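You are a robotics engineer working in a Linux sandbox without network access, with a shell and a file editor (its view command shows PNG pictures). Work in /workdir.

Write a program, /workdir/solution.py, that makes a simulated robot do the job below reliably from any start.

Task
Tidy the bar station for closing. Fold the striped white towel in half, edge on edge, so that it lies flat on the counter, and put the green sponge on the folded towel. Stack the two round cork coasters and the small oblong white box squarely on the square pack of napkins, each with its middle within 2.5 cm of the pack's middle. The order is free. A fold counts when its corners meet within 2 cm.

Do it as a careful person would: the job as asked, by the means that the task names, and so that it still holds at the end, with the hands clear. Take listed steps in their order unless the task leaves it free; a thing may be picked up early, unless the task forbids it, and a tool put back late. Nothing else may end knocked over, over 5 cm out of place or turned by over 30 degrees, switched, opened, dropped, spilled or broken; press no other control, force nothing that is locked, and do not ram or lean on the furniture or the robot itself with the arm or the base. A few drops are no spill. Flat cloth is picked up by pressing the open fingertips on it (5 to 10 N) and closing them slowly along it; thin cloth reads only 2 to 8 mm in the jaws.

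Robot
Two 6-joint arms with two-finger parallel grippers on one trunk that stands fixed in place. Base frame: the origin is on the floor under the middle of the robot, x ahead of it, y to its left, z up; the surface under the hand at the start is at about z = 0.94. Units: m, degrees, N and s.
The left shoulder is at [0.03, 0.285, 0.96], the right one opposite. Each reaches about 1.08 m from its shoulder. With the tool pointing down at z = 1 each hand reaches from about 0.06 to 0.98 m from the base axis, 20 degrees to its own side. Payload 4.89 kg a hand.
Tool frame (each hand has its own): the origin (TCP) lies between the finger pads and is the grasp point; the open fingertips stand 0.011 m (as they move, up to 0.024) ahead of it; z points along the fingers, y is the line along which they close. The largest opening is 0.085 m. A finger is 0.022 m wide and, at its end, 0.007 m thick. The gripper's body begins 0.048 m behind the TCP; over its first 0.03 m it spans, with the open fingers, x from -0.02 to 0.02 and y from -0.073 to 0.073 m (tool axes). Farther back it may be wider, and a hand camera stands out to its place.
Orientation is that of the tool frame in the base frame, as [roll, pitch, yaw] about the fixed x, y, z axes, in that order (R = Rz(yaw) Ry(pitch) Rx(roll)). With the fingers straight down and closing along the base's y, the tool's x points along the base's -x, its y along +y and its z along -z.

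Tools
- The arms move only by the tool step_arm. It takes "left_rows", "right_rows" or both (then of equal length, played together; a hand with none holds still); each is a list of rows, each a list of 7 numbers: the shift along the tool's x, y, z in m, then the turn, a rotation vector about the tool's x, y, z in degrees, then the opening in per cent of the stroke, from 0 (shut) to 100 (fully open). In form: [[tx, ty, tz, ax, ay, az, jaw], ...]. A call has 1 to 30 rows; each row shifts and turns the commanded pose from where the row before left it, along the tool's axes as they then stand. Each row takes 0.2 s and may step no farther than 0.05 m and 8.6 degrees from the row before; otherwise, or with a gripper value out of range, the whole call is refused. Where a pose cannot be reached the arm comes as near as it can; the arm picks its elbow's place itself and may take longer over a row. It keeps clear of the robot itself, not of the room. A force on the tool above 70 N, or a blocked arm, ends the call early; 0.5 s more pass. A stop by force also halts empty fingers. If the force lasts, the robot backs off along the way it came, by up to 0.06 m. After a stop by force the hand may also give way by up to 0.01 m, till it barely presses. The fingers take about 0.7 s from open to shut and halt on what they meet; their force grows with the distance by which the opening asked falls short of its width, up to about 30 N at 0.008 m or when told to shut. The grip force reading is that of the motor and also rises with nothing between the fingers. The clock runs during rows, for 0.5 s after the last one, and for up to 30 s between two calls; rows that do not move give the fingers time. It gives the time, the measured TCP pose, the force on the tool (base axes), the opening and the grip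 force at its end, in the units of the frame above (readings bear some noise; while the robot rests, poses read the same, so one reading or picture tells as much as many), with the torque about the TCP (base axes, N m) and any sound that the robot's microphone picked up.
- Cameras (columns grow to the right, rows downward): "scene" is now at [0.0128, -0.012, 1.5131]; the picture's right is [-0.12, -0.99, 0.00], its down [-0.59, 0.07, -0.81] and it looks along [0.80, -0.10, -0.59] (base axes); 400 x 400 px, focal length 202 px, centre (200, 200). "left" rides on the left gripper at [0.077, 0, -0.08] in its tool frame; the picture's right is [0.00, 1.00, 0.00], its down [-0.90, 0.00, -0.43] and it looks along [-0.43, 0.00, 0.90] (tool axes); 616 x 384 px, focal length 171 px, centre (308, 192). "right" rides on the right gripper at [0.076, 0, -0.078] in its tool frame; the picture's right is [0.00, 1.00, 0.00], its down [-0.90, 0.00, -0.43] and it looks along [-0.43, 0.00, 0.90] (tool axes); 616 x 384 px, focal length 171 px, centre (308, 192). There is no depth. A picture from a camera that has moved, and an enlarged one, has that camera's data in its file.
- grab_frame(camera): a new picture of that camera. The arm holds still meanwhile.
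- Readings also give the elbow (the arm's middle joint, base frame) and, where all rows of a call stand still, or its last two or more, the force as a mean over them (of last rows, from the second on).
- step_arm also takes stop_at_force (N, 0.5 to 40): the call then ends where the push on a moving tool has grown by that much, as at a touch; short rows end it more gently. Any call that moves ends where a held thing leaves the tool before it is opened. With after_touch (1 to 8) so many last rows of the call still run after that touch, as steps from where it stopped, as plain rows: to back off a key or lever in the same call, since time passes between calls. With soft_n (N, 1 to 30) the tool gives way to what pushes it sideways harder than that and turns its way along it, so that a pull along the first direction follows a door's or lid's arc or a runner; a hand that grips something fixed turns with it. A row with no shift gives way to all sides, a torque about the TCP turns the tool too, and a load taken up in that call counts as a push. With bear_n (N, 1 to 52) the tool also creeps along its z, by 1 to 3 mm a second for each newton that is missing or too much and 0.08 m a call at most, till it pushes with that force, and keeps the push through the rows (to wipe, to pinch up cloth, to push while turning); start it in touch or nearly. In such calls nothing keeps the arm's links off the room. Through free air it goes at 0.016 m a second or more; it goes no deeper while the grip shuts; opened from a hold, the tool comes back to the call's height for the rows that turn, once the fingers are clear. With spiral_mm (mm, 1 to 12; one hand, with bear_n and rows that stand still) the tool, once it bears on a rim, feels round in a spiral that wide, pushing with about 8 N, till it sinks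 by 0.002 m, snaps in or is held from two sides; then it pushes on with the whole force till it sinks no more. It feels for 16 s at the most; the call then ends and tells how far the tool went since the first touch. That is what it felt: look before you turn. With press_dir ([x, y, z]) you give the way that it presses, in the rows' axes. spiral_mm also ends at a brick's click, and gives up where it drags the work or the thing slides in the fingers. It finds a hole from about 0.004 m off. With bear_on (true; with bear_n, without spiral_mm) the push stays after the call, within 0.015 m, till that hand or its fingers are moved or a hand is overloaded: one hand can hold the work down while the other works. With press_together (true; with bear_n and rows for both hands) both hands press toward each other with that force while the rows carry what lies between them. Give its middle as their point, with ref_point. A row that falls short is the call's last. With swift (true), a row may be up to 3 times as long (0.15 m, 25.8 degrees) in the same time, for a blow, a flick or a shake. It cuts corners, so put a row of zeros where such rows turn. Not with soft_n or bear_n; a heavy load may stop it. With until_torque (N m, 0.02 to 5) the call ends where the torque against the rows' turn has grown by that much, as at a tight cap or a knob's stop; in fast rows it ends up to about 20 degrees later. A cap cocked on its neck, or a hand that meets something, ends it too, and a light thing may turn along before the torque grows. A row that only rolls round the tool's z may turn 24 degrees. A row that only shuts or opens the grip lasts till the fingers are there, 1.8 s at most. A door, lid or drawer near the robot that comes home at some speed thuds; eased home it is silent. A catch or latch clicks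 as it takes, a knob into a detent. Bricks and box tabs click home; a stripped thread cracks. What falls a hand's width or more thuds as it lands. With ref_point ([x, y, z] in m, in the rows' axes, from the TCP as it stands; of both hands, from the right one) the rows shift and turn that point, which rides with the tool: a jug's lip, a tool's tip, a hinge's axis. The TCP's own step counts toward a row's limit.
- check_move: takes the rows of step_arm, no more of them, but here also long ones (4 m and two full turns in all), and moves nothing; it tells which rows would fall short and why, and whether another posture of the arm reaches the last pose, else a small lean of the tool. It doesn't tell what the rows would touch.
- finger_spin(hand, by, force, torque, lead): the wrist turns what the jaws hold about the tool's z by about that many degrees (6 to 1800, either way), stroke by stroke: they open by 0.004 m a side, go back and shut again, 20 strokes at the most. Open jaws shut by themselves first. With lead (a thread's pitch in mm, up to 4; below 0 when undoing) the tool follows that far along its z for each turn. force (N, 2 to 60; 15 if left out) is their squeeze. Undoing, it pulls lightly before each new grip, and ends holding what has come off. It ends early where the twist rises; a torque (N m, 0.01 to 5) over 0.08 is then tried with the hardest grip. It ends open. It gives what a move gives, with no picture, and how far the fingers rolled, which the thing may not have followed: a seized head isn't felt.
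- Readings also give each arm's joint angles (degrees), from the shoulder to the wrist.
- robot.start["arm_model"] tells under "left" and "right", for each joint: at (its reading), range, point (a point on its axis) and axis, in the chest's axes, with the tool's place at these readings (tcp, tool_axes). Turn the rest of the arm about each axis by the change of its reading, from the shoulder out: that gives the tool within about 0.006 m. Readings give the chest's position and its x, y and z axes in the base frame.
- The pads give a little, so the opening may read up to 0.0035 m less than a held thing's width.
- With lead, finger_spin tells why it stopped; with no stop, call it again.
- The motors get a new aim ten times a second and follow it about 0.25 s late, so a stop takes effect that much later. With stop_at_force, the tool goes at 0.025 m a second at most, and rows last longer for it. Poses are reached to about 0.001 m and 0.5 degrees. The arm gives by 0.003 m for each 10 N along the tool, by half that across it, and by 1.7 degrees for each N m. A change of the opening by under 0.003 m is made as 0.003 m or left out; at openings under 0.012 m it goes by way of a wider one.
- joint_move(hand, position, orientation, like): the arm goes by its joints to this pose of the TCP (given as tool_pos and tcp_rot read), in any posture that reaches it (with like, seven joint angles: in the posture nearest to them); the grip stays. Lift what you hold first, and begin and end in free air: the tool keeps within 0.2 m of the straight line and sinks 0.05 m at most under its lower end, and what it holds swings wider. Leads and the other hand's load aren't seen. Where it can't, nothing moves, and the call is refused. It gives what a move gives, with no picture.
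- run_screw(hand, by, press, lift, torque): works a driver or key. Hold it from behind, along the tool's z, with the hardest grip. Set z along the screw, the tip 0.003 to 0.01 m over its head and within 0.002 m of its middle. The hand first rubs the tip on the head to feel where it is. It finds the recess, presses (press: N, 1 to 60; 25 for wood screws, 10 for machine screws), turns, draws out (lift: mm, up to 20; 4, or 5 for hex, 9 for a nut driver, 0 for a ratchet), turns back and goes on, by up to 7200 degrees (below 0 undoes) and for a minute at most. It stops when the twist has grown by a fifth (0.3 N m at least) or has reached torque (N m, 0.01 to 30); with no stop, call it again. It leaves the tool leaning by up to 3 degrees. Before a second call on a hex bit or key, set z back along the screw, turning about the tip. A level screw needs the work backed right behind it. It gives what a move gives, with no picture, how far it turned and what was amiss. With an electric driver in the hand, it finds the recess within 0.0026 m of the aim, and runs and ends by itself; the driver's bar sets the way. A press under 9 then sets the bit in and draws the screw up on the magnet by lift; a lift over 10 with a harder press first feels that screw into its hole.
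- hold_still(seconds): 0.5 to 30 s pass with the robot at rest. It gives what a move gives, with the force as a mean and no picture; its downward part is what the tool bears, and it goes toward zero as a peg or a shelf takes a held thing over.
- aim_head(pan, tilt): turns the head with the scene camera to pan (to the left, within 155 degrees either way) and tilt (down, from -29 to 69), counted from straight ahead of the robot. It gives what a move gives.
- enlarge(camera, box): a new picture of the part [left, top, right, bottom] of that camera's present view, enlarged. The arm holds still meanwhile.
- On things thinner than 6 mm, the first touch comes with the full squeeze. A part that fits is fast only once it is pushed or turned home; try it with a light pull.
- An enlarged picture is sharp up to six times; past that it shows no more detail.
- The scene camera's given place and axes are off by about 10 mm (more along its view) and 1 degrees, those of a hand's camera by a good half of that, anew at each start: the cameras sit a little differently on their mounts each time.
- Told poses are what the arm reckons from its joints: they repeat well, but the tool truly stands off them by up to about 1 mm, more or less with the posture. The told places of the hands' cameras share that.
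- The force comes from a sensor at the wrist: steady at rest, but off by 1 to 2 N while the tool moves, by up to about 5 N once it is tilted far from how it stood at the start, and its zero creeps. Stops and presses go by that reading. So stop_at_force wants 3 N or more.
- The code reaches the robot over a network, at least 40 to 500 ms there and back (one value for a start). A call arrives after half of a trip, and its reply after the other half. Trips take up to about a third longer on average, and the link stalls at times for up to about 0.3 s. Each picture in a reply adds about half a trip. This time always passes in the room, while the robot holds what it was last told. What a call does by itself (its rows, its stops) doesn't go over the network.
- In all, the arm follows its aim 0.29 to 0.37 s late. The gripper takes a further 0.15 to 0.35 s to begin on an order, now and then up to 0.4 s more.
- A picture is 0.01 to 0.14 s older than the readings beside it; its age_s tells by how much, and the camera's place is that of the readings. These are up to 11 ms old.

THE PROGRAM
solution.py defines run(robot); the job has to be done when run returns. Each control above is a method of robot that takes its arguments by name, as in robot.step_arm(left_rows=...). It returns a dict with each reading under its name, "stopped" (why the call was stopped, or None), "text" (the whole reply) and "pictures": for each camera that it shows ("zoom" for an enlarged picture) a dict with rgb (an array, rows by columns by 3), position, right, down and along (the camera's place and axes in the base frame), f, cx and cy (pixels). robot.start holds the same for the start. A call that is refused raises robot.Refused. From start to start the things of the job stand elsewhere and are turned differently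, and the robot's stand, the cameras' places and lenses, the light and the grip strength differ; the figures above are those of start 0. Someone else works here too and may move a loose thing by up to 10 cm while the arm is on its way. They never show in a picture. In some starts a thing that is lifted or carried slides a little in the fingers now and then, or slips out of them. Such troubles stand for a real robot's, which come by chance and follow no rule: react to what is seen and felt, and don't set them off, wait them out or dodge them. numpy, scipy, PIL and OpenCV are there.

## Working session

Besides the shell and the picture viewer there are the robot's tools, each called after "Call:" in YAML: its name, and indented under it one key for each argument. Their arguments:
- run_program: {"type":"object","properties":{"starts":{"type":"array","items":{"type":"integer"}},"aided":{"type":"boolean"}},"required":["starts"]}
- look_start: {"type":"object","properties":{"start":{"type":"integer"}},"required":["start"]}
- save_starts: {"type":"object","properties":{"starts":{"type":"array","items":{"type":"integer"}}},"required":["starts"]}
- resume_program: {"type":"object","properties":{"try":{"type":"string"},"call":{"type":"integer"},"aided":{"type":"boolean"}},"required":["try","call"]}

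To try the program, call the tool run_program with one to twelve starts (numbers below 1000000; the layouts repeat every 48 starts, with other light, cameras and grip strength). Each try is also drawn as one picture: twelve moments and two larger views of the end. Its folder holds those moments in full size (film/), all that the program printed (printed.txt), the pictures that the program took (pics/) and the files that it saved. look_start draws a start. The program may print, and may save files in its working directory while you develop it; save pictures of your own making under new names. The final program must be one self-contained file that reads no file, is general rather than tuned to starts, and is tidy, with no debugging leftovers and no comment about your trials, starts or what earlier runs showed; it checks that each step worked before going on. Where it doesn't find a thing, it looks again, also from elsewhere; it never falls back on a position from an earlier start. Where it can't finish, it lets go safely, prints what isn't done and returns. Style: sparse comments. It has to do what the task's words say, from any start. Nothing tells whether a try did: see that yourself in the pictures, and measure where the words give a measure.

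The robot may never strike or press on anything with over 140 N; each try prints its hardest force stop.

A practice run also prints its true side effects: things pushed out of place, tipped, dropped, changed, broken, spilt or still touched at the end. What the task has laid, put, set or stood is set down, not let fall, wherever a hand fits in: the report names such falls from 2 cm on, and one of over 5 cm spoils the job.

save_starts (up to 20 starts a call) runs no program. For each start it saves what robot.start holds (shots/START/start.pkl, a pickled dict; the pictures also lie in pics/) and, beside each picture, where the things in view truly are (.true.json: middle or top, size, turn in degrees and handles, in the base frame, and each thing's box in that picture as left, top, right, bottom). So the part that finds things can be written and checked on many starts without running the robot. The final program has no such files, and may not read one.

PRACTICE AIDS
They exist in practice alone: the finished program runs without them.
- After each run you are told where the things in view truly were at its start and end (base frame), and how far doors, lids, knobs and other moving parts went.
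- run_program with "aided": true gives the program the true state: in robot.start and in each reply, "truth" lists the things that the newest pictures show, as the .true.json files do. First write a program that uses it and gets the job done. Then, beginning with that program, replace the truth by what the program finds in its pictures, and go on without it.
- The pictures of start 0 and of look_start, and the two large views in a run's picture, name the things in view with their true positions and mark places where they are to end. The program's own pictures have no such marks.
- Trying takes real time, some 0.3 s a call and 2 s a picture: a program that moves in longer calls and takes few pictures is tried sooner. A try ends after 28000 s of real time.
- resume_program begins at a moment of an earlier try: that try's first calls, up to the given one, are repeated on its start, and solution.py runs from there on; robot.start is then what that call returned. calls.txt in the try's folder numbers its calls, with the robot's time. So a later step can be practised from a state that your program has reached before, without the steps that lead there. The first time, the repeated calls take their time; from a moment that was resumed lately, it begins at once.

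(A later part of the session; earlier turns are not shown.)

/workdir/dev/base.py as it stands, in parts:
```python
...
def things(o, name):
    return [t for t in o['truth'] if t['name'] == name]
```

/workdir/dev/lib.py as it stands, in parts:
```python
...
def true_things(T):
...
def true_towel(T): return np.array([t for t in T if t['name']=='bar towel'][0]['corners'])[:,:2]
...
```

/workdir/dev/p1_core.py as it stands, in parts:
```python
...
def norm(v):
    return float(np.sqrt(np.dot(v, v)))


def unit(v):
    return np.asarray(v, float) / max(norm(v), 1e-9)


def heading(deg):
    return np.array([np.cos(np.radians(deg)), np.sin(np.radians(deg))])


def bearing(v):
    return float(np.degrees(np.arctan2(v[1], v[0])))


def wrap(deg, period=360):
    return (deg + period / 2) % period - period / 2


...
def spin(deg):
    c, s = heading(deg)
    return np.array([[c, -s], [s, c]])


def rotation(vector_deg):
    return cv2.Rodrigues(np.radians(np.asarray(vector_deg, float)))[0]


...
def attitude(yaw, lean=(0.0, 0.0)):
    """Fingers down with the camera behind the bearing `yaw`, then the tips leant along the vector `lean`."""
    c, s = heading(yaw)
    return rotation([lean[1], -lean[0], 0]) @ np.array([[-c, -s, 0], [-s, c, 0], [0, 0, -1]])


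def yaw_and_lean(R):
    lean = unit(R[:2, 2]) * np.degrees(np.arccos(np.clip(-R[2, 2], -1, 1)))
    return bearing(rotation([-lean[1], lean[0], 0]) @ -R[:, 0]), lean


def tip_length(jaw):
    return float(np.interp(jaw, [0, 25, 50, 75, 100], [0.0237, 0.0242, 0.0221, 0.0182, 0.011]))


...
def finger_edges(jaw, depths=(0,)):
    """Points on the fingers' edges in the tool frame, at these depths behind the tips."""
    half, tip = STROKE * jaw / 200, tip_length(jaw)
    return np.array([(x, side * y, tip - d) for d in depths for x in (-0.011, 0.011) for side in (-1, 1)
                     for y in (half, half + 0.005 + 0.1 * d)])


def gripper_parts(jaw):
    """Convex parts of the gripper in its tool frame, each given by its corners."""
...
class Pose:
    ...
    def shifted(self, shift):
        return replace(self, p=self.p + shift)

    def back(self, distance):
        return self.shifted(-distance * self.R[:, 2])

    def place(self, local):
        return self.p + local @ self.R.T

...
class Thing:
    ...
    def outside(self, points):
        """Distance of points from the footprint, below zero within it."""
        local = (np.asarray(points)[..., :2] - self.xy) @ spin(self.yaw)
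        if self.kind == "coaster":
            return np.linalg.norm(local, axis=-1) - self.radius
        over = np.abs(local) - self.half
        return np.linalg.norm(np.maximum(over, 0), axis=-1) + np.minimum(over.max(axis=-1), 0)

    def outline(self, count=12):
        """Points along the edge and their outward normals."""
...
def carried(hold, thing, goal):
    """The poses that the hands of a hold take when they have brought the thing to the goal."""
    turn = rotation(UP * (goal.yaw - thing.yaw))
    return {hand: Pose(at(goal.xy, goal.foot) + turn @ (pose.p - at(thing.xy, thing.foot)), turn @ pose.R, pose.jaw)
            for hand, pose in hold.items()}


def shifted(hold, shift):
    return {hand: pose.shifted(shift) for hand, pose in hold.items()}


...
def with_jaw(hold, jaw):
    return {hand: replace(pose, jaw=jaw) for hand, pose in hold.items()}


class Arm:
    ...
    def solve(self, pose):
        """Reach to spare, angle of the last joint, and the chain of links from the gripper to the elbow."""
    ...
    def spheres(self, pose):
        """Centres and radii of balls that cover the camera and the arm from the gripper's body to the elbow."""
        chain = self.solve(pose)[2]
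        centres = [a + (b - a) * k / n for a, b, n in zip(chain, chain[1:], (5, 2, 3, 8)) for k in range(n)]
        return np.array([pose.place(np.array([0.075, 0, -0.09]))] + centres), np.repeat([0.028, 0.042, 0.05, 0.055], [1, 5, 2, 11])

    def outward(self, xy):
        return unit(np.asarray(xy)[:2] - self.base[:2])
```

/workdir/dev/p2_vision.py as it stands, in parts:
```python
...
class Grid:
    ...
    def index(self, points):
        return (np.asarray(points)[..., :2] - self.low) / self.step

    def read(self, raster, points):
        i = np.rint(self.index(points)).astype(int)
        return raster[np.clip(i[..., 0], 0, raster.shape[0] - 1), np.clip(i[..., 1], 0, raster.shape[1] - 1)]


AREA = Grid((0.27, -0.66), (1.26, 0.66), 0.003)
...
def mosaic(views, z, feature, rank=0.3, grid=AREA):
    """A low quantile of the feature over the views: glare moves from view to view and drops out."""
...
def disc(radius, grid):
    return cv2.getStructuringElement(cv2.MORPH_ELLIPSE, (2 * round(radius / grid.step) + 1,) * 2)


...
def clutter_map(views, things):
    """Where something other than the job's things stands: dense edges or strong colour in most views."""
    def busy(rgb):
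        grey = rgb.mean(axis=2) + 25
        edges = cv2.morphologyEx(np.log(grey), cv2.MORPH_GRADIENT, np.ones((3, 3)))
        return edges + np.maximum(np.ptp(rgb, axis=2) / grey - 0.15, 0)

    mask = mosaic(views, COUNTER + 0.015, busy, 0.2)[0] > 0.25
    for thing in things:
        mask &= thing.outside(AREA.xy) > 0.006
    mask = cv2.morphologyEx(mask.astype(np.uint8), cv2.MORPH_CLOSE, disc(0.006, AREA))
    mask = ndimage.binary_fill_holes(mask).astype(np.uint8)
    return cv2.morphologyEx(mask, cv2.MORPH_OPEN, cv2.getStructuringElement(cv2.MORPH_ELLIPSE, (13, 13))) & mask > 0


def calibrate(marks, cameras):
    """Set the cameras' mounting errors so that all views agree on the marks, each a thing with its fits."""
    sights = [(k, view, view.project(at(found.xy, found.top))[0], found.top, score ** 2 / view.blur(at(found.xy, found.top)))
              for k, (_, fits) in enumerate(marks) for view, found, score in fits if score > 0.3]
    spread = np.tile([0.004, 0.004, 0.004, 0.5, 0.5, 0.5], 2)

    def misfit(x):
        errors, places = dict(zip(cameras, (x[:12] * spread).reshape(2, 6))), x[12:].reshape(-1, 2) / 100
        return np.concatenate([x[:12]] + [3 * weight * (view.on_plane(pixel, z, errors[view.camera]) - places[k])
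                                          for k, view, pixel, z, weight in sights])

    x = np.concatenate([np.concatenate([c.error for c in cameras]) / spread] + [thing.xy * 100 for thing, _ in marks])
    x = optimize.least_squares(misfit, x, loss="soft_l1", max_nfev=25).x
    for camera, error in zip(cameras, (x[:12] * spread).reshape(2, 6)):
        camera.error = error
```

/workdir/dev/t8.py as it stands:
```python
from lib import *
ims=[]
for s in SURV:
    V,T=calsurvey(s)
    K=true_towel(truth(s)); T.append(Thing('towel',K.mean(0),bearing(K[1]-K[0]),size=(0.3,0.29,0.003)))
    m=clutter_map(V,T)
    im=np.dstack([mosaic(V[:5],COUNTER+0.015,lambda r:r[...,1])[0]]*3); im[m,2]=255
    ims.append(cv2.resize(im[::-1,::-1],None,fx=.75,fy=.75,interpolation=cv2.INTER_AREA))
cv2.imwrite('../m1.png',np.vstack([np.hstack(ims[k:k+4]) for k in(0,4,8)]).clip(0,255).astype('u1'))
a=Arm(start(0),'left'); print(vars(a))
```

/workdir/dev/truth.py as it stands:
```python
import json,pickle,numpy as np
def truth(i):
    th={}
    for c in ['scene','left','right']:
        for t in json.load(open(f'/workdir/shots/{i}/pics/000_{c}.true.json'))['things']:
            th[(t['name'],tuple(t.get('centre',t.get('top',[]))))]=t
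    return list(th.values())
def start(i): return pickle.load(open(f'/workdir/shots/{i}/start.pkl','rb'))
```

View /workdir/m1.png

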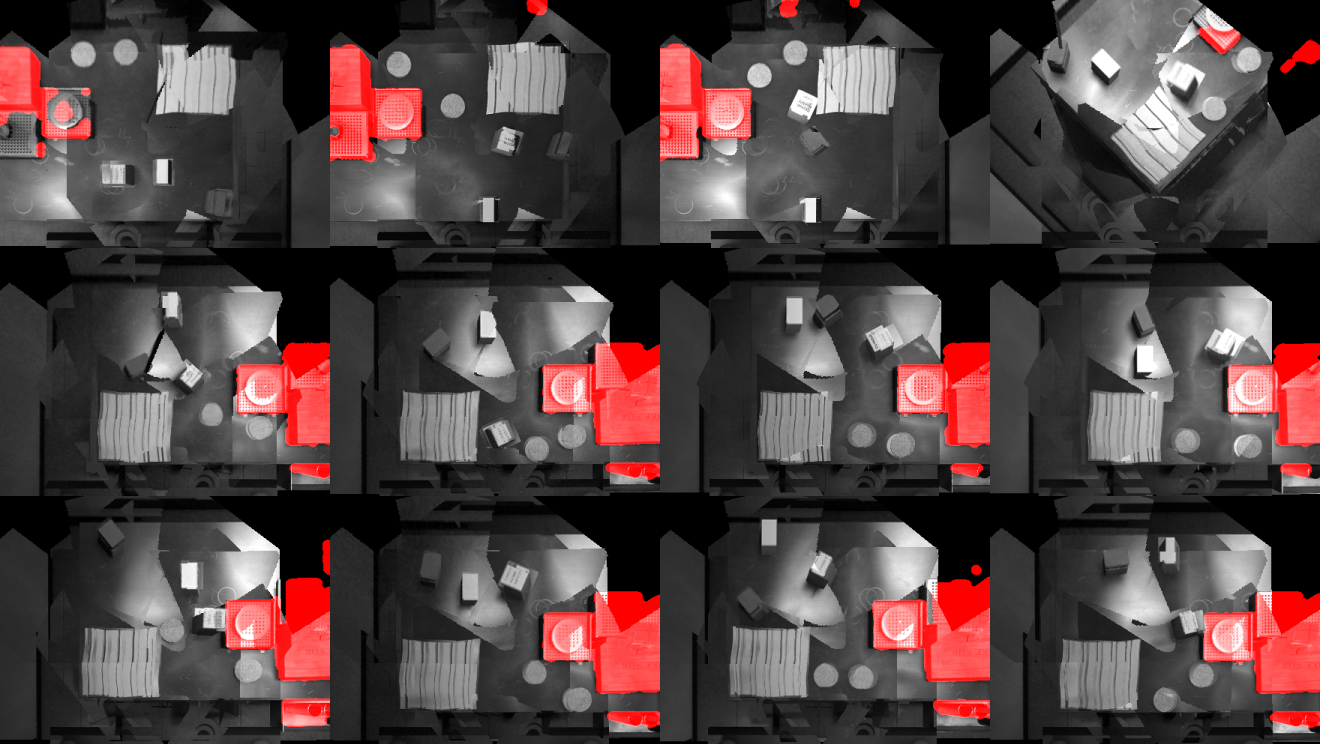

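```bash
cd /workdir/dev; python3 - <<'E'
s=open('p2_vision.py').read()
old=s[s.index('    mask = mosaic(views, COUNTER + 0.015, busy'):s.index('def calibrate(')]
new='''    free = np.min([thing.outside(AREA.xy) for thing in things], axis=0) > 0.01
    mask = (mosaic(views, COUNTER + 0.015, busy, 0.2)[0] > 0.19) & free
    mask = ndimage.binary_fill_holes(cv2.morphologyEx(mask.astype(np.uint8), cv2.MORPH_CLOSE, disc(0.009, AREA))) & free
    core = cv2.morphologyEx(mask.astype(np.uint8), cv2.MORPH_OPEN, disc(0.027, AREA))
    return mask & (cv2.dilate(core, disc(0.009, AREA)) > 0)


'''
s=s.replace(old,new)
open('p2_vision.py','w').write(s)
E
python3 t8.py >/dev/null
cat > p3_plan.py <<'E'


# ---------------------------------------------------------------- planning

def standing(R, jaw, anchor, xy, z):
    """The pose that has the tool point `anchor` over xy and its lowest fingertip at z."""
    return Pose(at(xy - (R @ anchor)[:2], z - (finger_edges(jaw) @ R[2]).min()), R, jaw)


def beside(thing, R, way, foot_gap=0.001):
    """Shut fingers that just meet the thing's side when they move along `way` toward its middle."""
    points = finger_edges(0, np.arange(0, 0.045, 0.001))
    height = points @ R[2]
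    points = points[height < height.min() + thing.top - thing.foot - foot_gap]
    ahead = points @ R[:2].T @ way
    lead = np.average(points, axis=0, weights=np.maximum(ahead - ahead.max() + 0.002, 0))
    ray = thing.xy - np.arange(0.02, 0.07, 0.0005)[:, None] * way
    rim = ray[np.abs(thing.outside(ray)).argmin()]
    return standing(R, 0, lead, rim - way * (ahead.max() - lead @ R[:2].T @ way), thing.foot + foot_gap)


def rim_holds(coaster):
    """Ways to clamp a coaster between the shut fingers of both hands, each with its cost."""
    for axis, lean in itertools.product(range(30, 151, 10), (0, 8, 15, 21, 26, 31, 36, 41)):
        line = heading(axis)
        hold = {}
        for hand in HANDS:
            way = -SIDE[hand] * line
            hold[hand] = beside(coaster, rotation(at(-lean * line)) @ attitude(bearing(way), 4 * way), way)
        yield lean / 80 + ((axis - 90) / 60) ** 2, hold


def side_holds(thing):
    """Ways to grip a block across its width with one hand, each with its cost."""
    jaw = 100 * (thing.size[1] - (0.015 if thing.kind == "sponge" else 0)) / STROKE
    anchor = np.array([0, 0, tip_length(jaw) - 0.01])
    for hand, flip, skew, lean, offset in itertools.product(HANDS, (0, 180), (0, 9, -9, 18, -18),
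                                                            (0, 12, -12, 22, -22, 30, -30, 37, -37, 43, -43, 48, -48),
                                                            (0, 0.012, 0.022)):
        line = heading(thing.yaw + skew)
        xy = thing.xy - np.copysign(offset, lean) * heading(thing.yaw)
        pose = standing(attitude(thing.yaw + skew + flip, lean * line), jaw, anchor, xy, thing.foot + 0.005)
        yield (lean / 60) ** 2 + (skew / 22) ** 2 + (offset / 0.03) ** 2 + abs(lean) / 200, {hand: pose}


def loosened(hold, gap=0.009):
    """The hold as it stands before it takes the thing."""
    if len(hold) == 1:
        return with_jaw(hold, 100)
    line = unit(at(hold["left"].p - hold["right"].p))
    return {hand: pose.shifted(SIDE[hand] * gap * line) for hand, pose in hold.items()}


class Scene:
    """What stands on the counter, and plans that keep within reach and clear of it."""

    def __init__(self, arms, things, clutter):
        self.arms, self.things = arms, things
        self.room = (ndimage.distance_transform_edt(~clutter) - ndimage.distance_transform_edt(clutter)) * AREA.step
        rims = np.rint(AREA.index(np.vstack([thing.outline()[0] for thing in things.values()]))).astype(np.int32)
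        known = cv2.fillConvexPoly(np.zeros(clutter.shape, np.uint8), cv2.convexHull(rims[:, ::-1].copy()), 1)
        self.inside = (ndimage.distance_transform_edt(known) - ndimage.distance_transform_edt(1 - known)) * AREA.step
        # Heights are not seen, so clutter counts as taller the deeper in and the farther from the job it lies.
        self.skyline = COUNTER + 0.045 + np.clip(3 * (np.minimum(-self.inside, 0.1 - self.room) - 0.06), 0, 0.3)

    def others(self, *names):
        return [thing for name, thing in self.things.items() if name not in names]

    def cost(self, hold, others):
        """How awkward the poses are: infinite out of reach or in a collision, high close to clutter."""
        total = 0.0
        for hand, pose in hold.items():
            slack, roll, _ = self.arms[hand].solve(pose)
            if slack < 0.005 or abs(roll) > 171 or self.arms[hand].solve(pose.back(0.03))[0] < 0.002:
                return np.inf
            total += 0.4 * np.exp(-slack / 0.015) + 0.3 * (roll / 170) ** 2
        balls = [self.arms[hand].spheres(pose) for hand, pose in hold.items()]
        gaps = []
        if len(balls) == 2:
            (a, ra), (b, rb) = balls
            gaps.append((np.linalg.norm(a[:, None] - b, axis=-1) - ra[:, None] - rb).min())
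        for pose, (centres, radii) in zip(hold.values(), balls):
            gaps.append((centres[:, 2] - radii).min() - COUNTER)
            skin = pose.place(np.vstack([finger_edges(pose.jaw, (0, 0.01, 0.02)), *gripper_parts(pose.jaw)]))
            points, size = np.vstack([skin, centres]), np.concatenate([np.zeros(len(skin)), radii])
            gaps += [(np.maximum(thing.outside(points), points[:, 2] - thing.top) - size).min() for thing in others]
            clutter = (np.maximum(AREA.read(self.room, points), points[:, 2] - COUNTER - 0.045) - size).min()
            total += np.logaddexp(0, (0.006 - clutter) / 0.003) / 2
            high = AREA.read(self.skyline, centres) - centres[:, 2] + radii
            total += 8 * np.maximum(high * (AREA.read(self.room, centres) < radii), 0).max()
        return np.inf if min(gaps) < 0.002 else total + np.exp(-np.array(gaps) / 0.004).sum()

    def carrier(self, name, goals, base=()):
        """A function that gives, for a place of the thing, the cheapest (cost, hold, goal) to bring it to a goal."""
        thing, others = self.things[name], self.others(name)
        holds = sorted((rim_holds if thing.kind == "coaster" else side_holds)(thing), key=lambda option: option[0])
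        beyond, endings = self.others(name, *base), {}

        def ending(hold):
            gripped = thing if thing.kind == "coaster" else aligned(thing, hold)
            options = [(np.inf, None)]
            for price, goal in goals:
                turn = self.turn(hold, gripped, goal)
                price += (turn / 150) ** 2
                if price < min(option[0] for option in options):
                    goal = replace(goal, yaw=gripped.yaw + turn)
                    options.append((price + self.cost(loosened(carried(hold, gripped, goal)), beyond), goal))
            return min(options, key=lambda option: option[0])

        def plan(xy, limit=DEAR):
            best = limit, None, None
            for k, (price, hold) in enumerate(holds):
                if price >= best[0]:
                    break
                if price + endings.get(k, (0,))[0] >= best[0]:
                    continue
                there = shifted(hold, at(xy - thing.xy))
                price += self.cost(loosened(there), others)
                if price < best[0] and np.isfinite(self.cost(there, ())):
                    if k not in endings:
                        endings[k] = ending(hold)
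                    if price + endings[k][0] < best[0]:
                        best = price + endings[k][0], there, endings[k][1]
            return best if best[1] else None

        return plan

    def turn(self, hold, thing, goal):
        """The turn from the thing's yaw to the goal's that stays within the range of the last joint."""
        turn = wrap(goal.yaw - thing.yaw)
        if len(hold) == 2:
            return turn
        (hand, pose), = hold.items()
        roll = self.arms[hand].solve(carried(hold, thing, goal)[hand])[1] - self.arms[hand].solve(pose)[1]
        return roll + wrap(turn - roll)

    def clearance(self, points, others):
        """Free distance round points on the counter."""
        return np.min([AREA.read(self.room, points)] + [thing.outside(points) for thing in others], axis=0)

    def spots(self, name):
        """Free places on the known counter, nearest to the middle of the reach first."""
        points = AREA.xy[::10, ::10].reshape(-1, 2)
        free = np.minimum(self.clearance(points, self.others(name)), AREA.read(self.inside, points) + 0.03)
        keep = free > self.things[name].radius + 0.01
        return points[keep][np.argsort(np.linalg.norm(points[keep] - (0.72, 0), axis=1) - 3 * np.minimum(free[keep], 0.1))]

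    def pusher(self, name, xy, way, length):
        """The cheapest (cost, hold) that pushes the thing from xy along `way`."""
        thing, others, best = replace(self.things[name], xy=xy), self.others(name), (DEAR, None)
        for lean in (0, 15, 25, 33, 39, 44, 48):
            for hand, quarter in itertools.product(HANDS, (0, 90, 180, 270, 45, 135, 225, 315)):
                price = (lean / 50) ** 2 + 0.4 * (quarter % 90 > 0) + 0.1 * (quarter % 180 == 0)
                if price >= best[0] or norm(xy - 0.05 * way - self.arms[hand].base[:2]) > 0.91 + lean / 220:
                    continue
                R = attitude(bearing(way) + quarter, lean * self.arms[hand].outward(xy))
                hold = {hand: beside(thing, R, way, 0.001 if thing.kind == "coaster" else 0.006)}
                price += max(self.cost(shifted(hold, at(d * way)), others) for d in (-PUSH_GAP, length / 2, length))
                if price < best[0] and (self.arms[hand].spheres(hold[hand])[0][0, 2] > thing.top + 0.03):
                    best = price, hold
        return best

    def push_plan(self, name, plan):
        """The first of the cheapest pushes after which `plan` finds a way: (hold, way, length), or None."""
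        thing, others = self.things[name], self.others(name)
        ways = heading(np.arange(0, 360, 15)).T
        queue, seen, ticket = [(0.0, 0, thing.xy, None, None)], set(), itertools.count(1)
        while queue and len(seen) < 400:
            spent, _, xy, first, move = heapq.heappop(queue)
            if xy is None:
                return first
            cell = tuple(np.rint(xy / 0.02))
            if cell in seen:
                continue
            if move:
                price, hold = self.pusher(name, *move)
                if hold:
                    heapq.heappush(queue, (spent + price, next(ticket), xy, first or (hold, *move[1:]), None))
                continue
            seen.add(cell)
            if first and (found := plan(xy)):
                heapq.heappush(queue, (spent + 2 * found[0], next(ticket), None, first, None))
            for way, length in itertools.product(ways, (0.035, 0.08)):
                track = xy + np.linspace(0, length, 6)[:, None] * way
                free = self.clearance(track, others) - thing.half[0], AREA.read(self.inside, track) - thing.half[1] + 0.025
                if all(f.min() >= min(0.008, f[0] - 0.002) for f in free):
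                    heapq.heappush(queue, (spent + 1 + 5 * length, next(ticket), track[-1], first, (xy, way, length)))
        return None
E
python3 - <<'E'
s=open('/workdir/dev/p3_plan.py').read()
s=s.replace('''def standing(''','''DEAR = 8.0
PUSH_GAP = 0.006


def standing(''',1)
s=s.replace('''def loosened(''','''def aligned(thing, hold):
    """The block as it lies once the jaws have squared it."""
    yaw = yaw_and_lean(next(iter(hold.values())).R)[0]
    return replace(thing, yaw=thing.yaw + wrap(yaw - thing.yaw, 180))


def loosened(''',1)
open('/workdir/dev/p3_plan.py','w').write(s)
E
cat > others2.py <<'E'
from lib import *
for i in range(48):
    T=truth(i); L=true_things(T); k=[t.kind for t in L]
    miss=[n for n,c in(('coaster',2),('pack',1),('box',1),('sponge',1)) if k.count(n)!=c]
    if miss: print(i,miss)
E
python3 others2.py
```

```text
23 ['sponge']
```

View /workdir/m1.png

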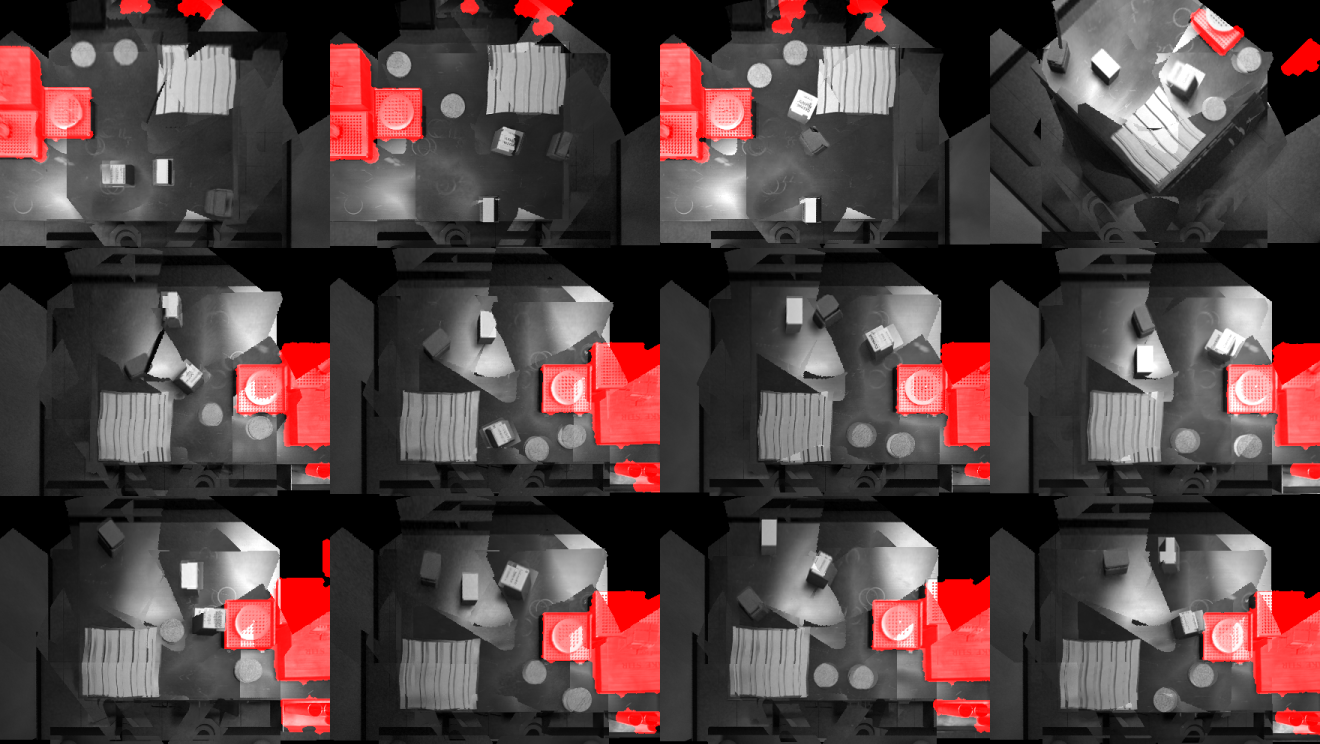

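```bash
cd /workdir/dev; python3 - <<'E'
s=open('p3_plan.py').read()
old=s[s.index('    def push_plan('):]
new='''    def push_plan(self, name, plan):
        """The first of the cheapest pushes after which `plan` finds a way: (hold, way, length), or None."""
        thing, others = self.things[name], self.others(name)
        near = sorted(self.spots(name), key=lambda xy: norm(xy - thing.xy))
        havens = np.array(list(itertools.islice((xy for xy in near if plan(xy, FAIR)), 6)))
        queue, seen, ticket = [], set(), itertools.count()

        def add(spent, xy, first, move=None):
            rest = 0 if xy is None else 30 * max(np.linalg.norm(havens - xy, axis=1).min() - 0.03, 0)
            heapq.heappush(queue, (spent + rest, next(ticket), spent, xy, first, move))

        if len(havens):
            add(0, thing.xy, None)
        while queue and len(seen) < 60:
            *_, spent, xy, first, move = heapq.heappop(queue)
            if xy is None:
                return first
            cell = tuple(np.rint(xy / 0.015))
            if cell in seen:
                continue
            if move:
                price, hold = self.pusher(name, *move)
                if hold:
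                    add(spent + price, xy, first or (hold, *move[1:]))
                continue
            seen.add(cell)
            if first and (found := plan(xy, FAIR)):
                add(spent + found[0] / 2, None, first)
            for way, length in itertools.product(heading(np.arange(0, 360, 15)).T, (0.035, 0.08)):
                track = xy + np.linspace(0, length, 6)[:, None] * way
                free = self.clearance(track, others) - thing.half[0], AREA.read(self.inside, track) - thing.half[1] + 0.025
                if all(f.min() >= min(0.008, f[0] - 0.003) for f in free):
                    add(spent + 1 + 3 * length, track[-1], first, (xy, way, length))
        return None

    def relay(self, name, goals, base):
        """A carry to a free place from which the thing can be brought to a goal: (cost, hold, goal), or None."""
        thing = self.things[name]
        for xy, yaw in itertools.product(self.spots(name)[:24:4], (0, 30, -30, 90)):
            halt = replace(thing, xy=xy, yaw=yaw, foot=COUNTER)
            if self.carrier(name, goals, base, halt)(xy, FAIR):
                if found := self.carrier(name, [(0, halt), (0, replace(halt, yaw=yaw + 180))])(thing.xy):
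                    return found
        return None
'''
s=s.replace(old,new)
s=s.replace('DEAR = 8.0','FAIR, DEAR = 4.0, 8.0')
s=s.replace('def carrier(self, name, goals, base=()):','def carrier(self, name, goals, base=(), thing=None):').replace('''        thing, others = self.things[name], self.others(name)
        holds = sorted(''','''        thing, others = thing or self.things[name], self.others(name)
        holds = sorted(''')
open('p3_plan.py','w').write(s)
E
cat > t9.py <<'E'
from lib import *
import sys
def world(i):
    T=truth(i); L=true_things(T); K=true_towel(T)
    if i==23: L.append(Thing('sponge',np.array([1.03,0.385]),-10))
    a=bearing(K[1]-K[0])+90; c=K.mean(0); R=spin(a); uv=(AREA.xy-c)@R; u,v=uv[...,0],uv[...,1]
    cl=((abs(u-.154)<.1)&(abs(v+.519)<.1))|((v<-.63)&(u>-.07)&(u<.33))
    th={t.kind:t for t in L if t.kind!='coaster'}
    for k,t in enumerate(t for t in L if t.kind=='coaster'): th[f'coaster {k}']=t
    th['towel']=Thing('towel',c,a,size=(0.284,0.301,0.004))
    sc=Scene({h:Arm(start(i),h) for h in HANDS},th,cl)
    tall=[(c+R@[.236,-.754],.046,1.247),(c+R@[.1,-.739],.045,1.041)]
    return sc,tall
def tallgap(sc,tall,hold):
    g=1
    for h,p in hold.items():
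        c,r=sc.arms[h].spheres(p)
        for xy,rad,top in tall: g=min(g,(np.hypot(np.maximum(np.linalg.norm(c[:,:2]-xy,axis=1)-rad,-1),np.maximum(c[:,2]-top,0))-r).min())
    return g
def desc(sc,hold):
    return '+'.join(f'{h[0]}{yaw_and_lean(p.R)[0]:.0f}/{norm(yaw_and_lean(p.R)[1]):.0f}' for h,p in list(hold.items())[:1])
def do(sc,tall,name,goals,base):
    o=''
    for it in range(8):
        t=sc.things[name]; plan=sc.carrier(name,goals,base); f=plan(t.xy,FAIR)
        if not f and t.kind!='coaster':
            f=sc.relay(name,goals,base)
            if f: o+=f'relay({f[0]:.1f} {desc(sc,f[1])}) '; sc.things[name]=f[2]; continue
        if not f:
            p=sc.push_plan(name,plan)
            if p:
                o+=f'push({desc(sc,p[0])} {bearing(p[1]):.0f} {p[2]*100:.0f}'+(f' G{g*100:.0f}' if (g:=tallgap(sc,tall,p[0]))<.05 else '')+') '; sc.things[name]=replace(t,xy=t.xy+p[1]*p[2]); continue
            f=plan(t.xy)
        if not f: return o+'FAIL'
        g=min(tallgap(sc,tall,loosened(f[1])),tallgap(sc,tall,carried(f[1],t,f[2])))
        sc.things[name]=f[2]
        return o+f'{f[0]:.1f} {desc(sc,f[1])}'+(f' G{g*100:.0f}' if g<.05 else '')
    return o+'LOOP'
if __name__=='__main__':
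  for i in (map(int,sys.argv[1:]) if sys.argv[1:] else range(48)):
    sc,tall=world(i); t0=time.time(); th=sc.things; tw=th['towel']
    c=tw.xy-[0.07,0] if tw.xy[0]>0.8 else tw.xy
    th['towel']=replace(tw,xy=c,size=(0.145,0.3,0.008)); pk=th['pack']
    o=[do(sc,tall,'sponge',[(abs(wrap(y,180))/200,Thing('sponge',c,tw.yaw+90+y,COUNTER+.005)) for y in sorted(range(-180,180,15),key=lambda y:abs(wrap(y,180)))],['towel'])]
    base=['pack']
    for n in sorted(('coaster 0','coaster 1'),key=lambda n:norm(th[n].xy-pk.xy)):
        o.append(do(sc,tall,n,[(0,Thing('coaster',pk.xy,th[n].yaw+y,th[base[-1]].top)) for y in sorted(range(-50,51,10),key=abs)],base)); base=base+[n]
    o.append(do(sc,tall,'box',[((d/12)**2,Thing('box',pk.xy,pk.yaw+y+d,pk.top+.012)) for d in(0,8,-8,16,-16) for y in(0,90,180,270)],base))
    print(i,' | '.join(o),f'{time.time()-t0:.0f}s',flush=True)
E
timeout 550 python3 t9.py
```

```text
0 0.5 r-6/12 | push(l60/44 -120 8) push(l-0/33 -90 4) 1.0 l-91/41 | FAIL | 0.0 l0/0 37s
1 0.4 l-10/12 | 0.7 l-91/21 | 0.6 l-91/21 | 0.4 r-0/22 1s
2 0.4 l29/12 | 0.5 l-91/21 | 0.6 l-81/21 | 0.4 l-0/22 1s
3 0.1 l-63/0 | 0.4 l-110/4 | 0.7 l-111/26 | 1.0 r-0/37 0s
4 0.2 l-41/0 | 0.5 l-91/21 | 0.7 l-111/21 | 0.3 r-0/22 1s
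5 1.1 l-74/37 | 0.5 l-90/4 | 0.4 l-80/4 | 0.8 r-0/37 1s
6 0.3 l-63/12 | 0.5 l-91/16 | 1.0 l-111/36 | 0.7 l-0/30 1s
7 2.8 r-131/48 | 0.2 l-90/4 | 0.3 l-100/4 | 0.1 r-0/12 0s
8 0.2 l-50/0 | 0.2 l-90/4 | 0.8 l-130/9 | 0.4 l-0/22 0s
9 0.2 l36/0 | 0.2 l-90/4 | 0.3 l-100/4 | 0.5 l-0/30 0s
10 0.4 r-20/12 | 0.5 l-91/16 | push(l150/25 -120 8 G-1) push(l-15/15 -105 8 G4) push(l-15/15 -105 8) 1.0 l-71/36 | 0.0 l0/0 27s
11 0.3 l11/0 | 0.2 l-90/4 | 0.3 l-110/4 | 0.7 l-0/37 0s
12 0.6 l-58/22 | 0.4 l-90/9 | 0.4 l-90/9 | 0.2 r-0/12 0s
13 0.2 l-66/0 | 0.6 l-101/21 | 0.7 l-111/21 | 0.4 l-0/30 1s
14 0.3 l83/0 | 0.4 l-90/9 | 0.5 l-110/9 | 0.2 l-0/12 0s
15 0.6 l-27/22 | 0.4 l-100/4 | 0.4 l-100/4 | 0.1 l-0/0 0s
16 1.3 l126/43 | 0.7 l-91/36 | 0.8 l-91/36 | 1.2 l-0/43 1s
17 0.2 l33/0 | 0.4 l-91/16 | 0.6 l-71/16 | 1.5 r180/30 0s
18 1.1 l56/30 | 0.6 l-101/26 | 0.6 l-91/26 | 0.3 r-0/12 1s
19 0.3 l20/0 | 0.3 l-90/9 | 0.4 l-90/9 | 0.2 l-0/12 0s
20 0.4 l-5/0 | 0.3 l-90/4 | 0.7 l-111/16 | 0.2 l-0/12 1s
21 0.1 l-79/0 | 0.2 l-90/4 | 0.3 l-110/4 | 0.2 r-0/12 0s
22 0.2 l-49/0 | 0.6 l-91/26 | 0.7 l-81/26 | 0.6 l-0/30 1s
23 0.4 l-10/22 | 0.7 l-91/31 | push(r45/33 135 8) push(r60/25 150 8) push(r30/15 120 4) 1.0 l-91/41 | 1.0 l45/37 6s
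24 0.4 r22/12 | push(l-15/33 -105 8) 1.0 l-81/41 | FAIL | 0.0 l0/0 13s
25 0.3 r35/12 | push(l-30/15 -120 8) push(l-45/15 -135 4) 1.4 l-71/31 | push(l60/44 -120 8) 0.9 l-91/41 | 0.1 l0/0 20s
26 0.2 l-96/0 | 0.2 l-90/4 | 0.3 l-110/4 | 0.2 r-0/12 0s
27 0.5 l-8/12 | 0.2 l-90/4 | 0.4 l-110/9 | 0.1 l-0/12 0s
28 0.4 l-86/12 | 0.3 l-70/4 | 0.2 l-90/4 | 0.1 r-0/12 0s
29 0.3 l-3/0 | 0.3 l-90/9 | 0.5 l-110/9 | 0.2 l-0/12 0s
30 0.9 r22/30 | 0.8 l-91/41 | 0.9 l-101/41 | 0.2 r-0/12 1s
31 0.4 l18/0 | 0.6 l-91/26 | 0.7 l-91/26 | 0.3 r-0/22 1s
32 1.1 l-113/37 | 0.4 l-91/16 | 0.6 l-111/21 | 0.5 r-0/22 1s
33 2.3 l-159/48 | 0.7 l-80/4 | 0.7 l-111/21 | 0.2 r-0/12 1s
34 0.4 r-45/12 | push(l-15/15 -105 8) 1.2 l-71/41 | push(l-15/39 -105 4) 0.9 l-91/41 | 0.1 l0/0 3s
35 0.5 l54/22 | 0.8 l-101/36 | 0.8 l-91/36 | 0.1 r-0/12 1s
36 0.4 l-12/12 | 0.6 l-91/21 | 0.6 l-91/21 | 0.5 l-0/30 1s
37 0.3 l16/0 | 1.4 l-121/41 | 0.8 l-91/41 | 0.3 r-0/22 1s
38 0.2 l-32/0 | 0.3 l-90/4 | 0.3 l-80/9 | 0.3 l-0/22 0s
39 0.3 r34/12 | 0.7 l-81/31 | FAIL | 0.0 l0/0 51s
40 0.1 l-91/0 | 0.5 l-91/16 G4 | 0.5 l-91/16 G4 | 0.7 l-0/30 1s
41 1.4 l-116/43 | 0.3 l-100/4 | 0.7 l-111/26 | 0.6 r-0/30 1s
42 0.3 l-8/0 | 0.6 l-91/26 | 0.7 l-91/26 | 0.9 l-0/37 1s
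43 1.3 l126/43 | 0.3 l-90/4 | 0.5 l-110/9 | 0.2 l-0/12 0s
44 0.3 r95/0 | push(l-75/25 -165 8) 0.7 l-91/31 | FAIL | 0.0 l0/0 28s
45 push(l105/44 -165 8) 1.0 l96/30 | 1.0 l-130/9 | 0.4 l-90/9 | 0.1 l-0/12 7s
46 0.2 l39/0 | 0.9 l-61/26 | 0.6 l-91/26 | 1.0 l-0/43 1s
47 0.1 l-91/0 | 0.2 l-90/4 | 0.5 l-110/9 | 0.2 r-0/12 0s
```

View /workdir/runs/010_start23/film.png

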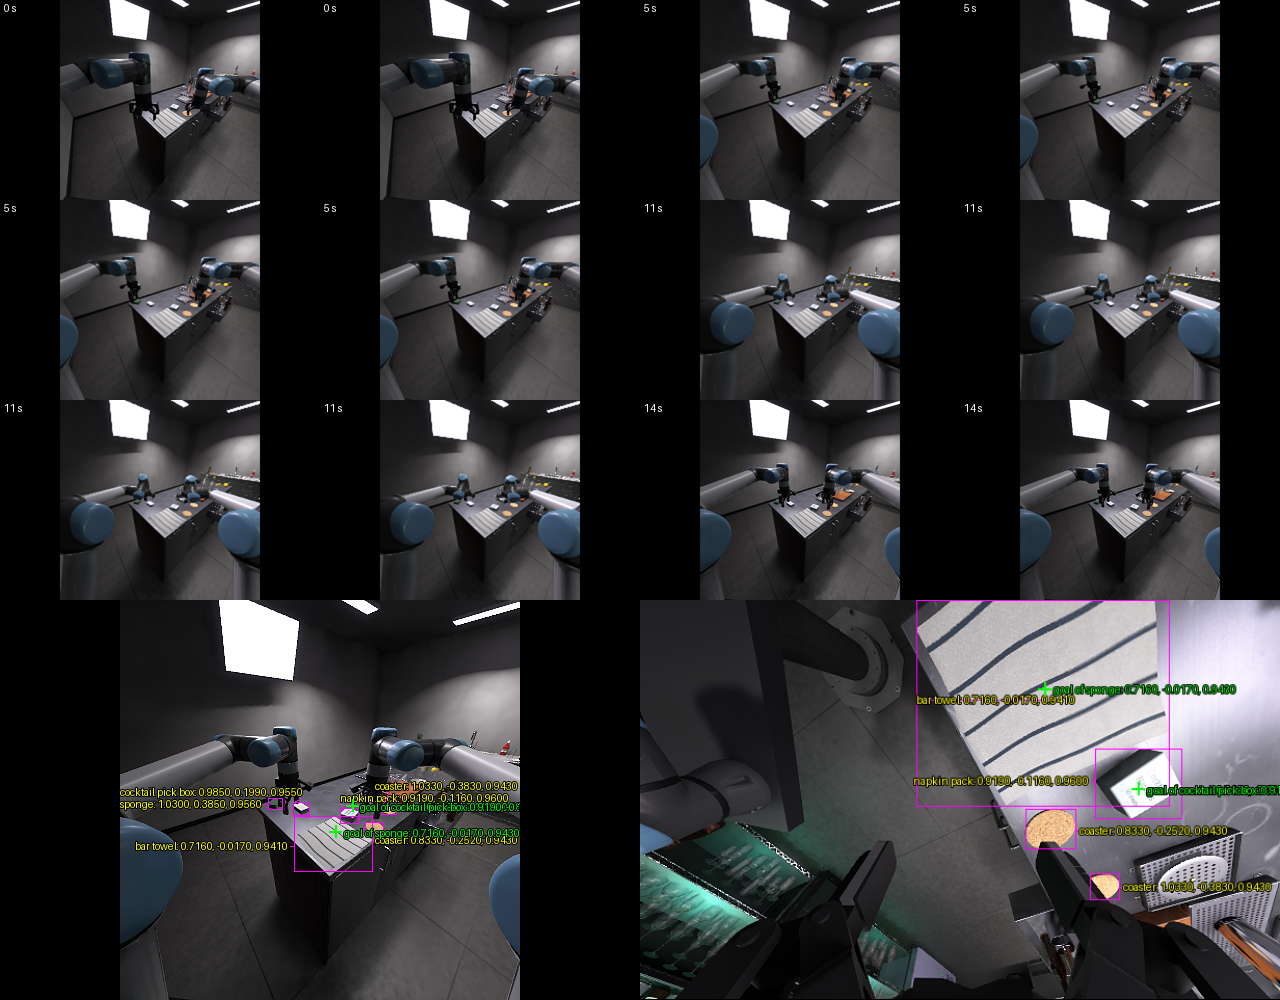

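```bash
cd /workdir/dev; python3 - <<'E'
s=open('p3_plan.py').read()
old=s[s.index('        # Heights are not seen'):s.index('    def others(')]
s=s.replace(old,'\n')
old=s[s.index('            high = AREA.read'):s.index('        return np.inf if min(gaps)')]
s=s.replace(old,'''            # Clutter may be tall, so the arm keeps over the part of the counter that the job takes up.
            astray = np.minimum(-AREA.read(self.inside, centres), 0.2 - 3 * AREA.read(self.room, centres))
            total += 70 * max(astray.max() - 0.05, 0) ** 2
''')
s=s.replace("    points = finger_edges(0, np.arange(0, 0.045, 0.001))\n    height = points @ R[2]\n    points = points[height","    height = SHUT_FINGERS @ R[2]\n    points = SHUT_FINGERS[height")
s=s.replace("PUSH_GAP = 0.006\n","PUSH_GAP = 0.006\nSHUT_FINGERS = finger_edges(0, np.arange(0, 0.045, 0.001))\n")
old=s[s.index('    def pusher('):s.index('    def push_plan(')]
new='''    def pusher(self, name, xy, way, length):
        """The cheapest (cost, hold) that pushes the thing from xy along `way`."""
        thing, others, best = replace(self.things[name], xy=xy), self.others(name), (DEAR, None)
        for lean, aside, hand in itertools.product((0, 15, 25, 33, 39, 44, 48), (0, 25, -25, 45, -45), HANDS):
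            arm, price = self.arms[hand], (lean / 50) ** 2 + (aside / 100) ** 2
            slant = lean * spin(aside) @ arm.outward(xy)
            probe = standing(attitude(0, slant), 0, np.array([0, 0, 0.024]), xy - 0.04 * way, COUNTER)
            if price >= best[0] or (aside and not lean) or arm.solve(probe)[0] < 0:
                continue
            for quarter in (90, 270, 0, 180):
                hold = {hand: beside(thing, attitude(bearing(way) + quarter, slant), way, 0.001 if thing.kind == "coaster" else 0.006)}
                worst = price + 0.1 * (quarter % 180 == 0)
                for distance in (-PUSH_GAP, length):
                    worst += self.cost(shifted(hold, at(distance * way)), others) / 2 if worst < best[0] else 0
                if worst < best[0] and arm.spheres(hold[hand])[0][0, 2] > thing.top + 0.03:
                    best = worst, hold
        return best

'''
s=s.replace(old,new).replace("else 30 * max(np.linalg","else 50 * max(np.linalg")
open('p3_plan.py','w').write(s)
E
timeout 550 python3 t9.py 0 10 23 24 25 34 39 40 44 45 30 3 6
```

```text
0 0.5 r-6/12 | push(l-30/44 -120 8) push(l-0/33 -90 4) 1.0 l-91/41 | FAIL | 0.0 l0/0 13s
10 0.4 r-20/12 | 0.6 l-81/21 | push(l-30/33 -120 8) push(l-15/25 -105 8) push(l-15/15 -105 8) 1.0 l-81/36 | 0.0 l0/0 8s
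23 0.4 l-10/22 | 0.7 l-91/31 | push(r60/33 150 8) push(r45/15 135 8) push(r60/15 150 4) 1.0 l-91/41 | 1.0 l45/37 4s
24 0.4 r22/12 | push(l-30/33 -120 8) 0.9 l-81/36 | push(l-30/33 -120 8) push(l-15/25 -105 8) push(l-15/15 -105 8) 0.9 l-81/36 | 0.0 l0/0 12s
25 0.3 r35/12 | push(l-30/25 -120 8) push(l15/15 -75 8) 1.2 l-81/31 | push(l60/44 -120 8) 1.0 l-91/41 | 0.1 l0/0 8s
34 0.4 r-45/12 | push(l-30/15 -120 8) 1.2 l-71/36 | push(l-15/39 -105 4) 0.9 l-91/41 | 0.1 l0/0 2s
39 0.3 r34/12 | 0.8 l-81/41 | FAIL | 0.0 l0/0 21s
40 0.1 l-91/0 | 0.6 l-91/26 | 0.6 l-91/26 | 0.7 l-0/30 1s
44 0.3 r95/0 | push(l-30/25 -120 8) 0.8 l-81/36 | push(l-30/39 -120 8) push(l-15/25 -105 8) push(l-45/25 -135 8) 0.8 l-81/41 | 0.0 l0/0 22s
45 push(l105/44 -165 8) 1.0 l96/30 | 1.0 l-130/9 | 0.4 l-90/9 | 0.1 l-0/12 6s
30 0.9 r22/30 | 0.8 l-91/41 | 0.9 l-101/41 | 0.2 r-0/12 1s
3 0.1 l-63/0 | 0.4 l-110/4 | 0.6 l-90/4 | 1.0 r-0/37 0s
6 0.3 l-63/12 | 0.5 l-91/16 | 1.0 l-101/26 | 0.7 l-0/30 0s
```

```bash
cd /workdir/dev; cat > t10.py <<'E'
from t9 import *
for i in (0,39,44,24,10):
    sc,tall=world(i); print(i,{k:t.xy.round(3) for k,t in sc.things.items()},tall[0])
    n=max(('coaster 0','coaster 1'),key=lambda n:sc.things[n].xy[1]); t=sc.things[n]
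    o='coaster 0' if n=='coaster 1' else 'coaster 1'; sc.things[o]=replace(sc.things[o],xy=sc.things['pack'].xy)
    for b in range(-180,-60,15):
        c,h=sc.pusher(n,t.xy,heading(b),0.035)
        if h: print('  ',b,round(c,1),desc(sc,h),yaw_and_lean(h['left'].R)[1].round(),round(tallgap(sc,tall,h)*100,1))
E
python3 t10.py
```

```text
0 {'pack': array([0.558, 0.174]), 'box': array([0.57 , 0.008]), 'sponge': array([ 0.449, -0.214]), 'coaster 0': array([1.065, 0.153]), 'coaster 1': array([1.055, 0.328]), 'towel': array([ 0.951, -0.128])} (array([0.72  , 0.6271]), 0.046, 1.247)
   -180 1.7 l90/48 [45. 16.] 10.3
   -165 1.8 l-75/48 [45. 16.] 9.5
   -150 1.7 l-60/48 [45. 16.] 9.6
   -135 1.6 l-45/44 [41. 15.] 8.3
   -120 1.6 l-30/39 [37. 13.] 7.6
   -105 1.5 l-15/44 [34. 28.] 11.8
   -90 1.5 l-0/44 [34. 28.] 11.4
   -75 1.5 l-75/39 [30. 25.] 10.8
39 {'pack': array([0.718, 0.151]), 'box': array([0.424, 0.021]), 'sponge': array([0.56 , 0.006]), 'coaster 0': array([0.901, 0.165]), 'coaster 1': array([1.06 , 0.327]), 'towel': array([ 0.951, -0.128])} (array([0.72  , 0.6271]), 0.046, 1.247)
   -180 3.0 l90/44 [44. -4.] 4.7
   -165 3.1 l-75/44 [44. -4.] 3.9
   -150 2.6 l-150/48 [45. 16.] 8.8
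   -135 2.3 l-45/44 [41. 15.] 8.4
   -120 2.3 l-30/48 [45. 16.] 7.6
   -105 2.1 l-15/39 [37. 13.] 7.1
   -90 2.1 l-0/44 [34. 28.] 11.5
   -75 2.0 l15/44 [34. 28.] 11.5
44 {'pack': array([0.597, 0.015]), 'box': array([0.446, 0.021]), 'sponge': array([ 0.648, -0.21 ]), 'coaster 0': array([0.975, 0.198]), 'coaster 1': array([1.018, 0.36 ]), 'towel': array([ 0.951, -0.128])} (array([0.72  , 0.6271]), 0.046, 1.247)
   -180 1.8 l90/48 [36. 32.] 13.3
   -165 1.7 l-75/44 [33. 29.] 11.6
   -150 1.7 l-60/39 [29. 26.] 10.4
   -135 1.7 l-45/39 [29. 26.] 10.0
   -120 1.8 l60/39 [29. 26.] 9.1
   -105 1.7 l75/33 [25. 22.] 7.7
   -90 1.9 l90/33 [25. 22.] 7.5
   -75 1.9 l-75/25 [19. 17.] 6.0
24 {'pack': array([0.73 , 0.235]), 'box': array([0.435, 0.051]), 'sponge': array([ 0.689, -0.13 ]), 'coaster 0': array([1.018, 0.148]), 'coaster 1': array([1.014, 0.371]), 'towel': array([ 0.951, -0.128])} (array([0.72  , 0.6273]), 0.046, 1.247)
   -180 1.4 l90/33 [31. 12.] 7.5
   -165 1.4 l-75/44 [33. 29.] 10.8
   -150 1.3 l-60/39 [29. 26.] 9.4
   -135 1.4 l-45/39 [29. 26.] 9.0
   -120 1.4 l-30/33 [25. 22.] 8.4
   -105 1.4 l75/33 [25. 22.] 7.0
   -90 1.4 l90/33 [25. 22.] 6.8
   -75 1.5 l-75/25 [19. 17.] 5.3
10 {'pack': array([ 0.688, -0.043]), 'box': array([0.422, 0.024]), 'sponge': array([ 0.672, -0.265]), 'coaster 0': array([0.843, 0.165]), 'coaster 1': array([1.015, 0.386]), 'towel': array([ 0.951, -0.128])} (array([0.72  , 0.6271]), 0.046, 1.247)
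   -180 1.7 l90/48 [35. 33.] 11.4
   -165 1.6 l-75/44 [32. 30.] 9.6
   -150 1.6 l-60/39 [29. 27.] 8.4
   -135 1.6 l-45/39 [29. 27.] 8.1
   -120 1.7 l60/39 [29. 27.] 7.4
   -105 1.7 l75/33 [24. 22.] 5.9
   -90 1.8 l90/25 [18. 17.] 4.1
   -75 1.9 l-75/25 [18. 17.] 4.2
```

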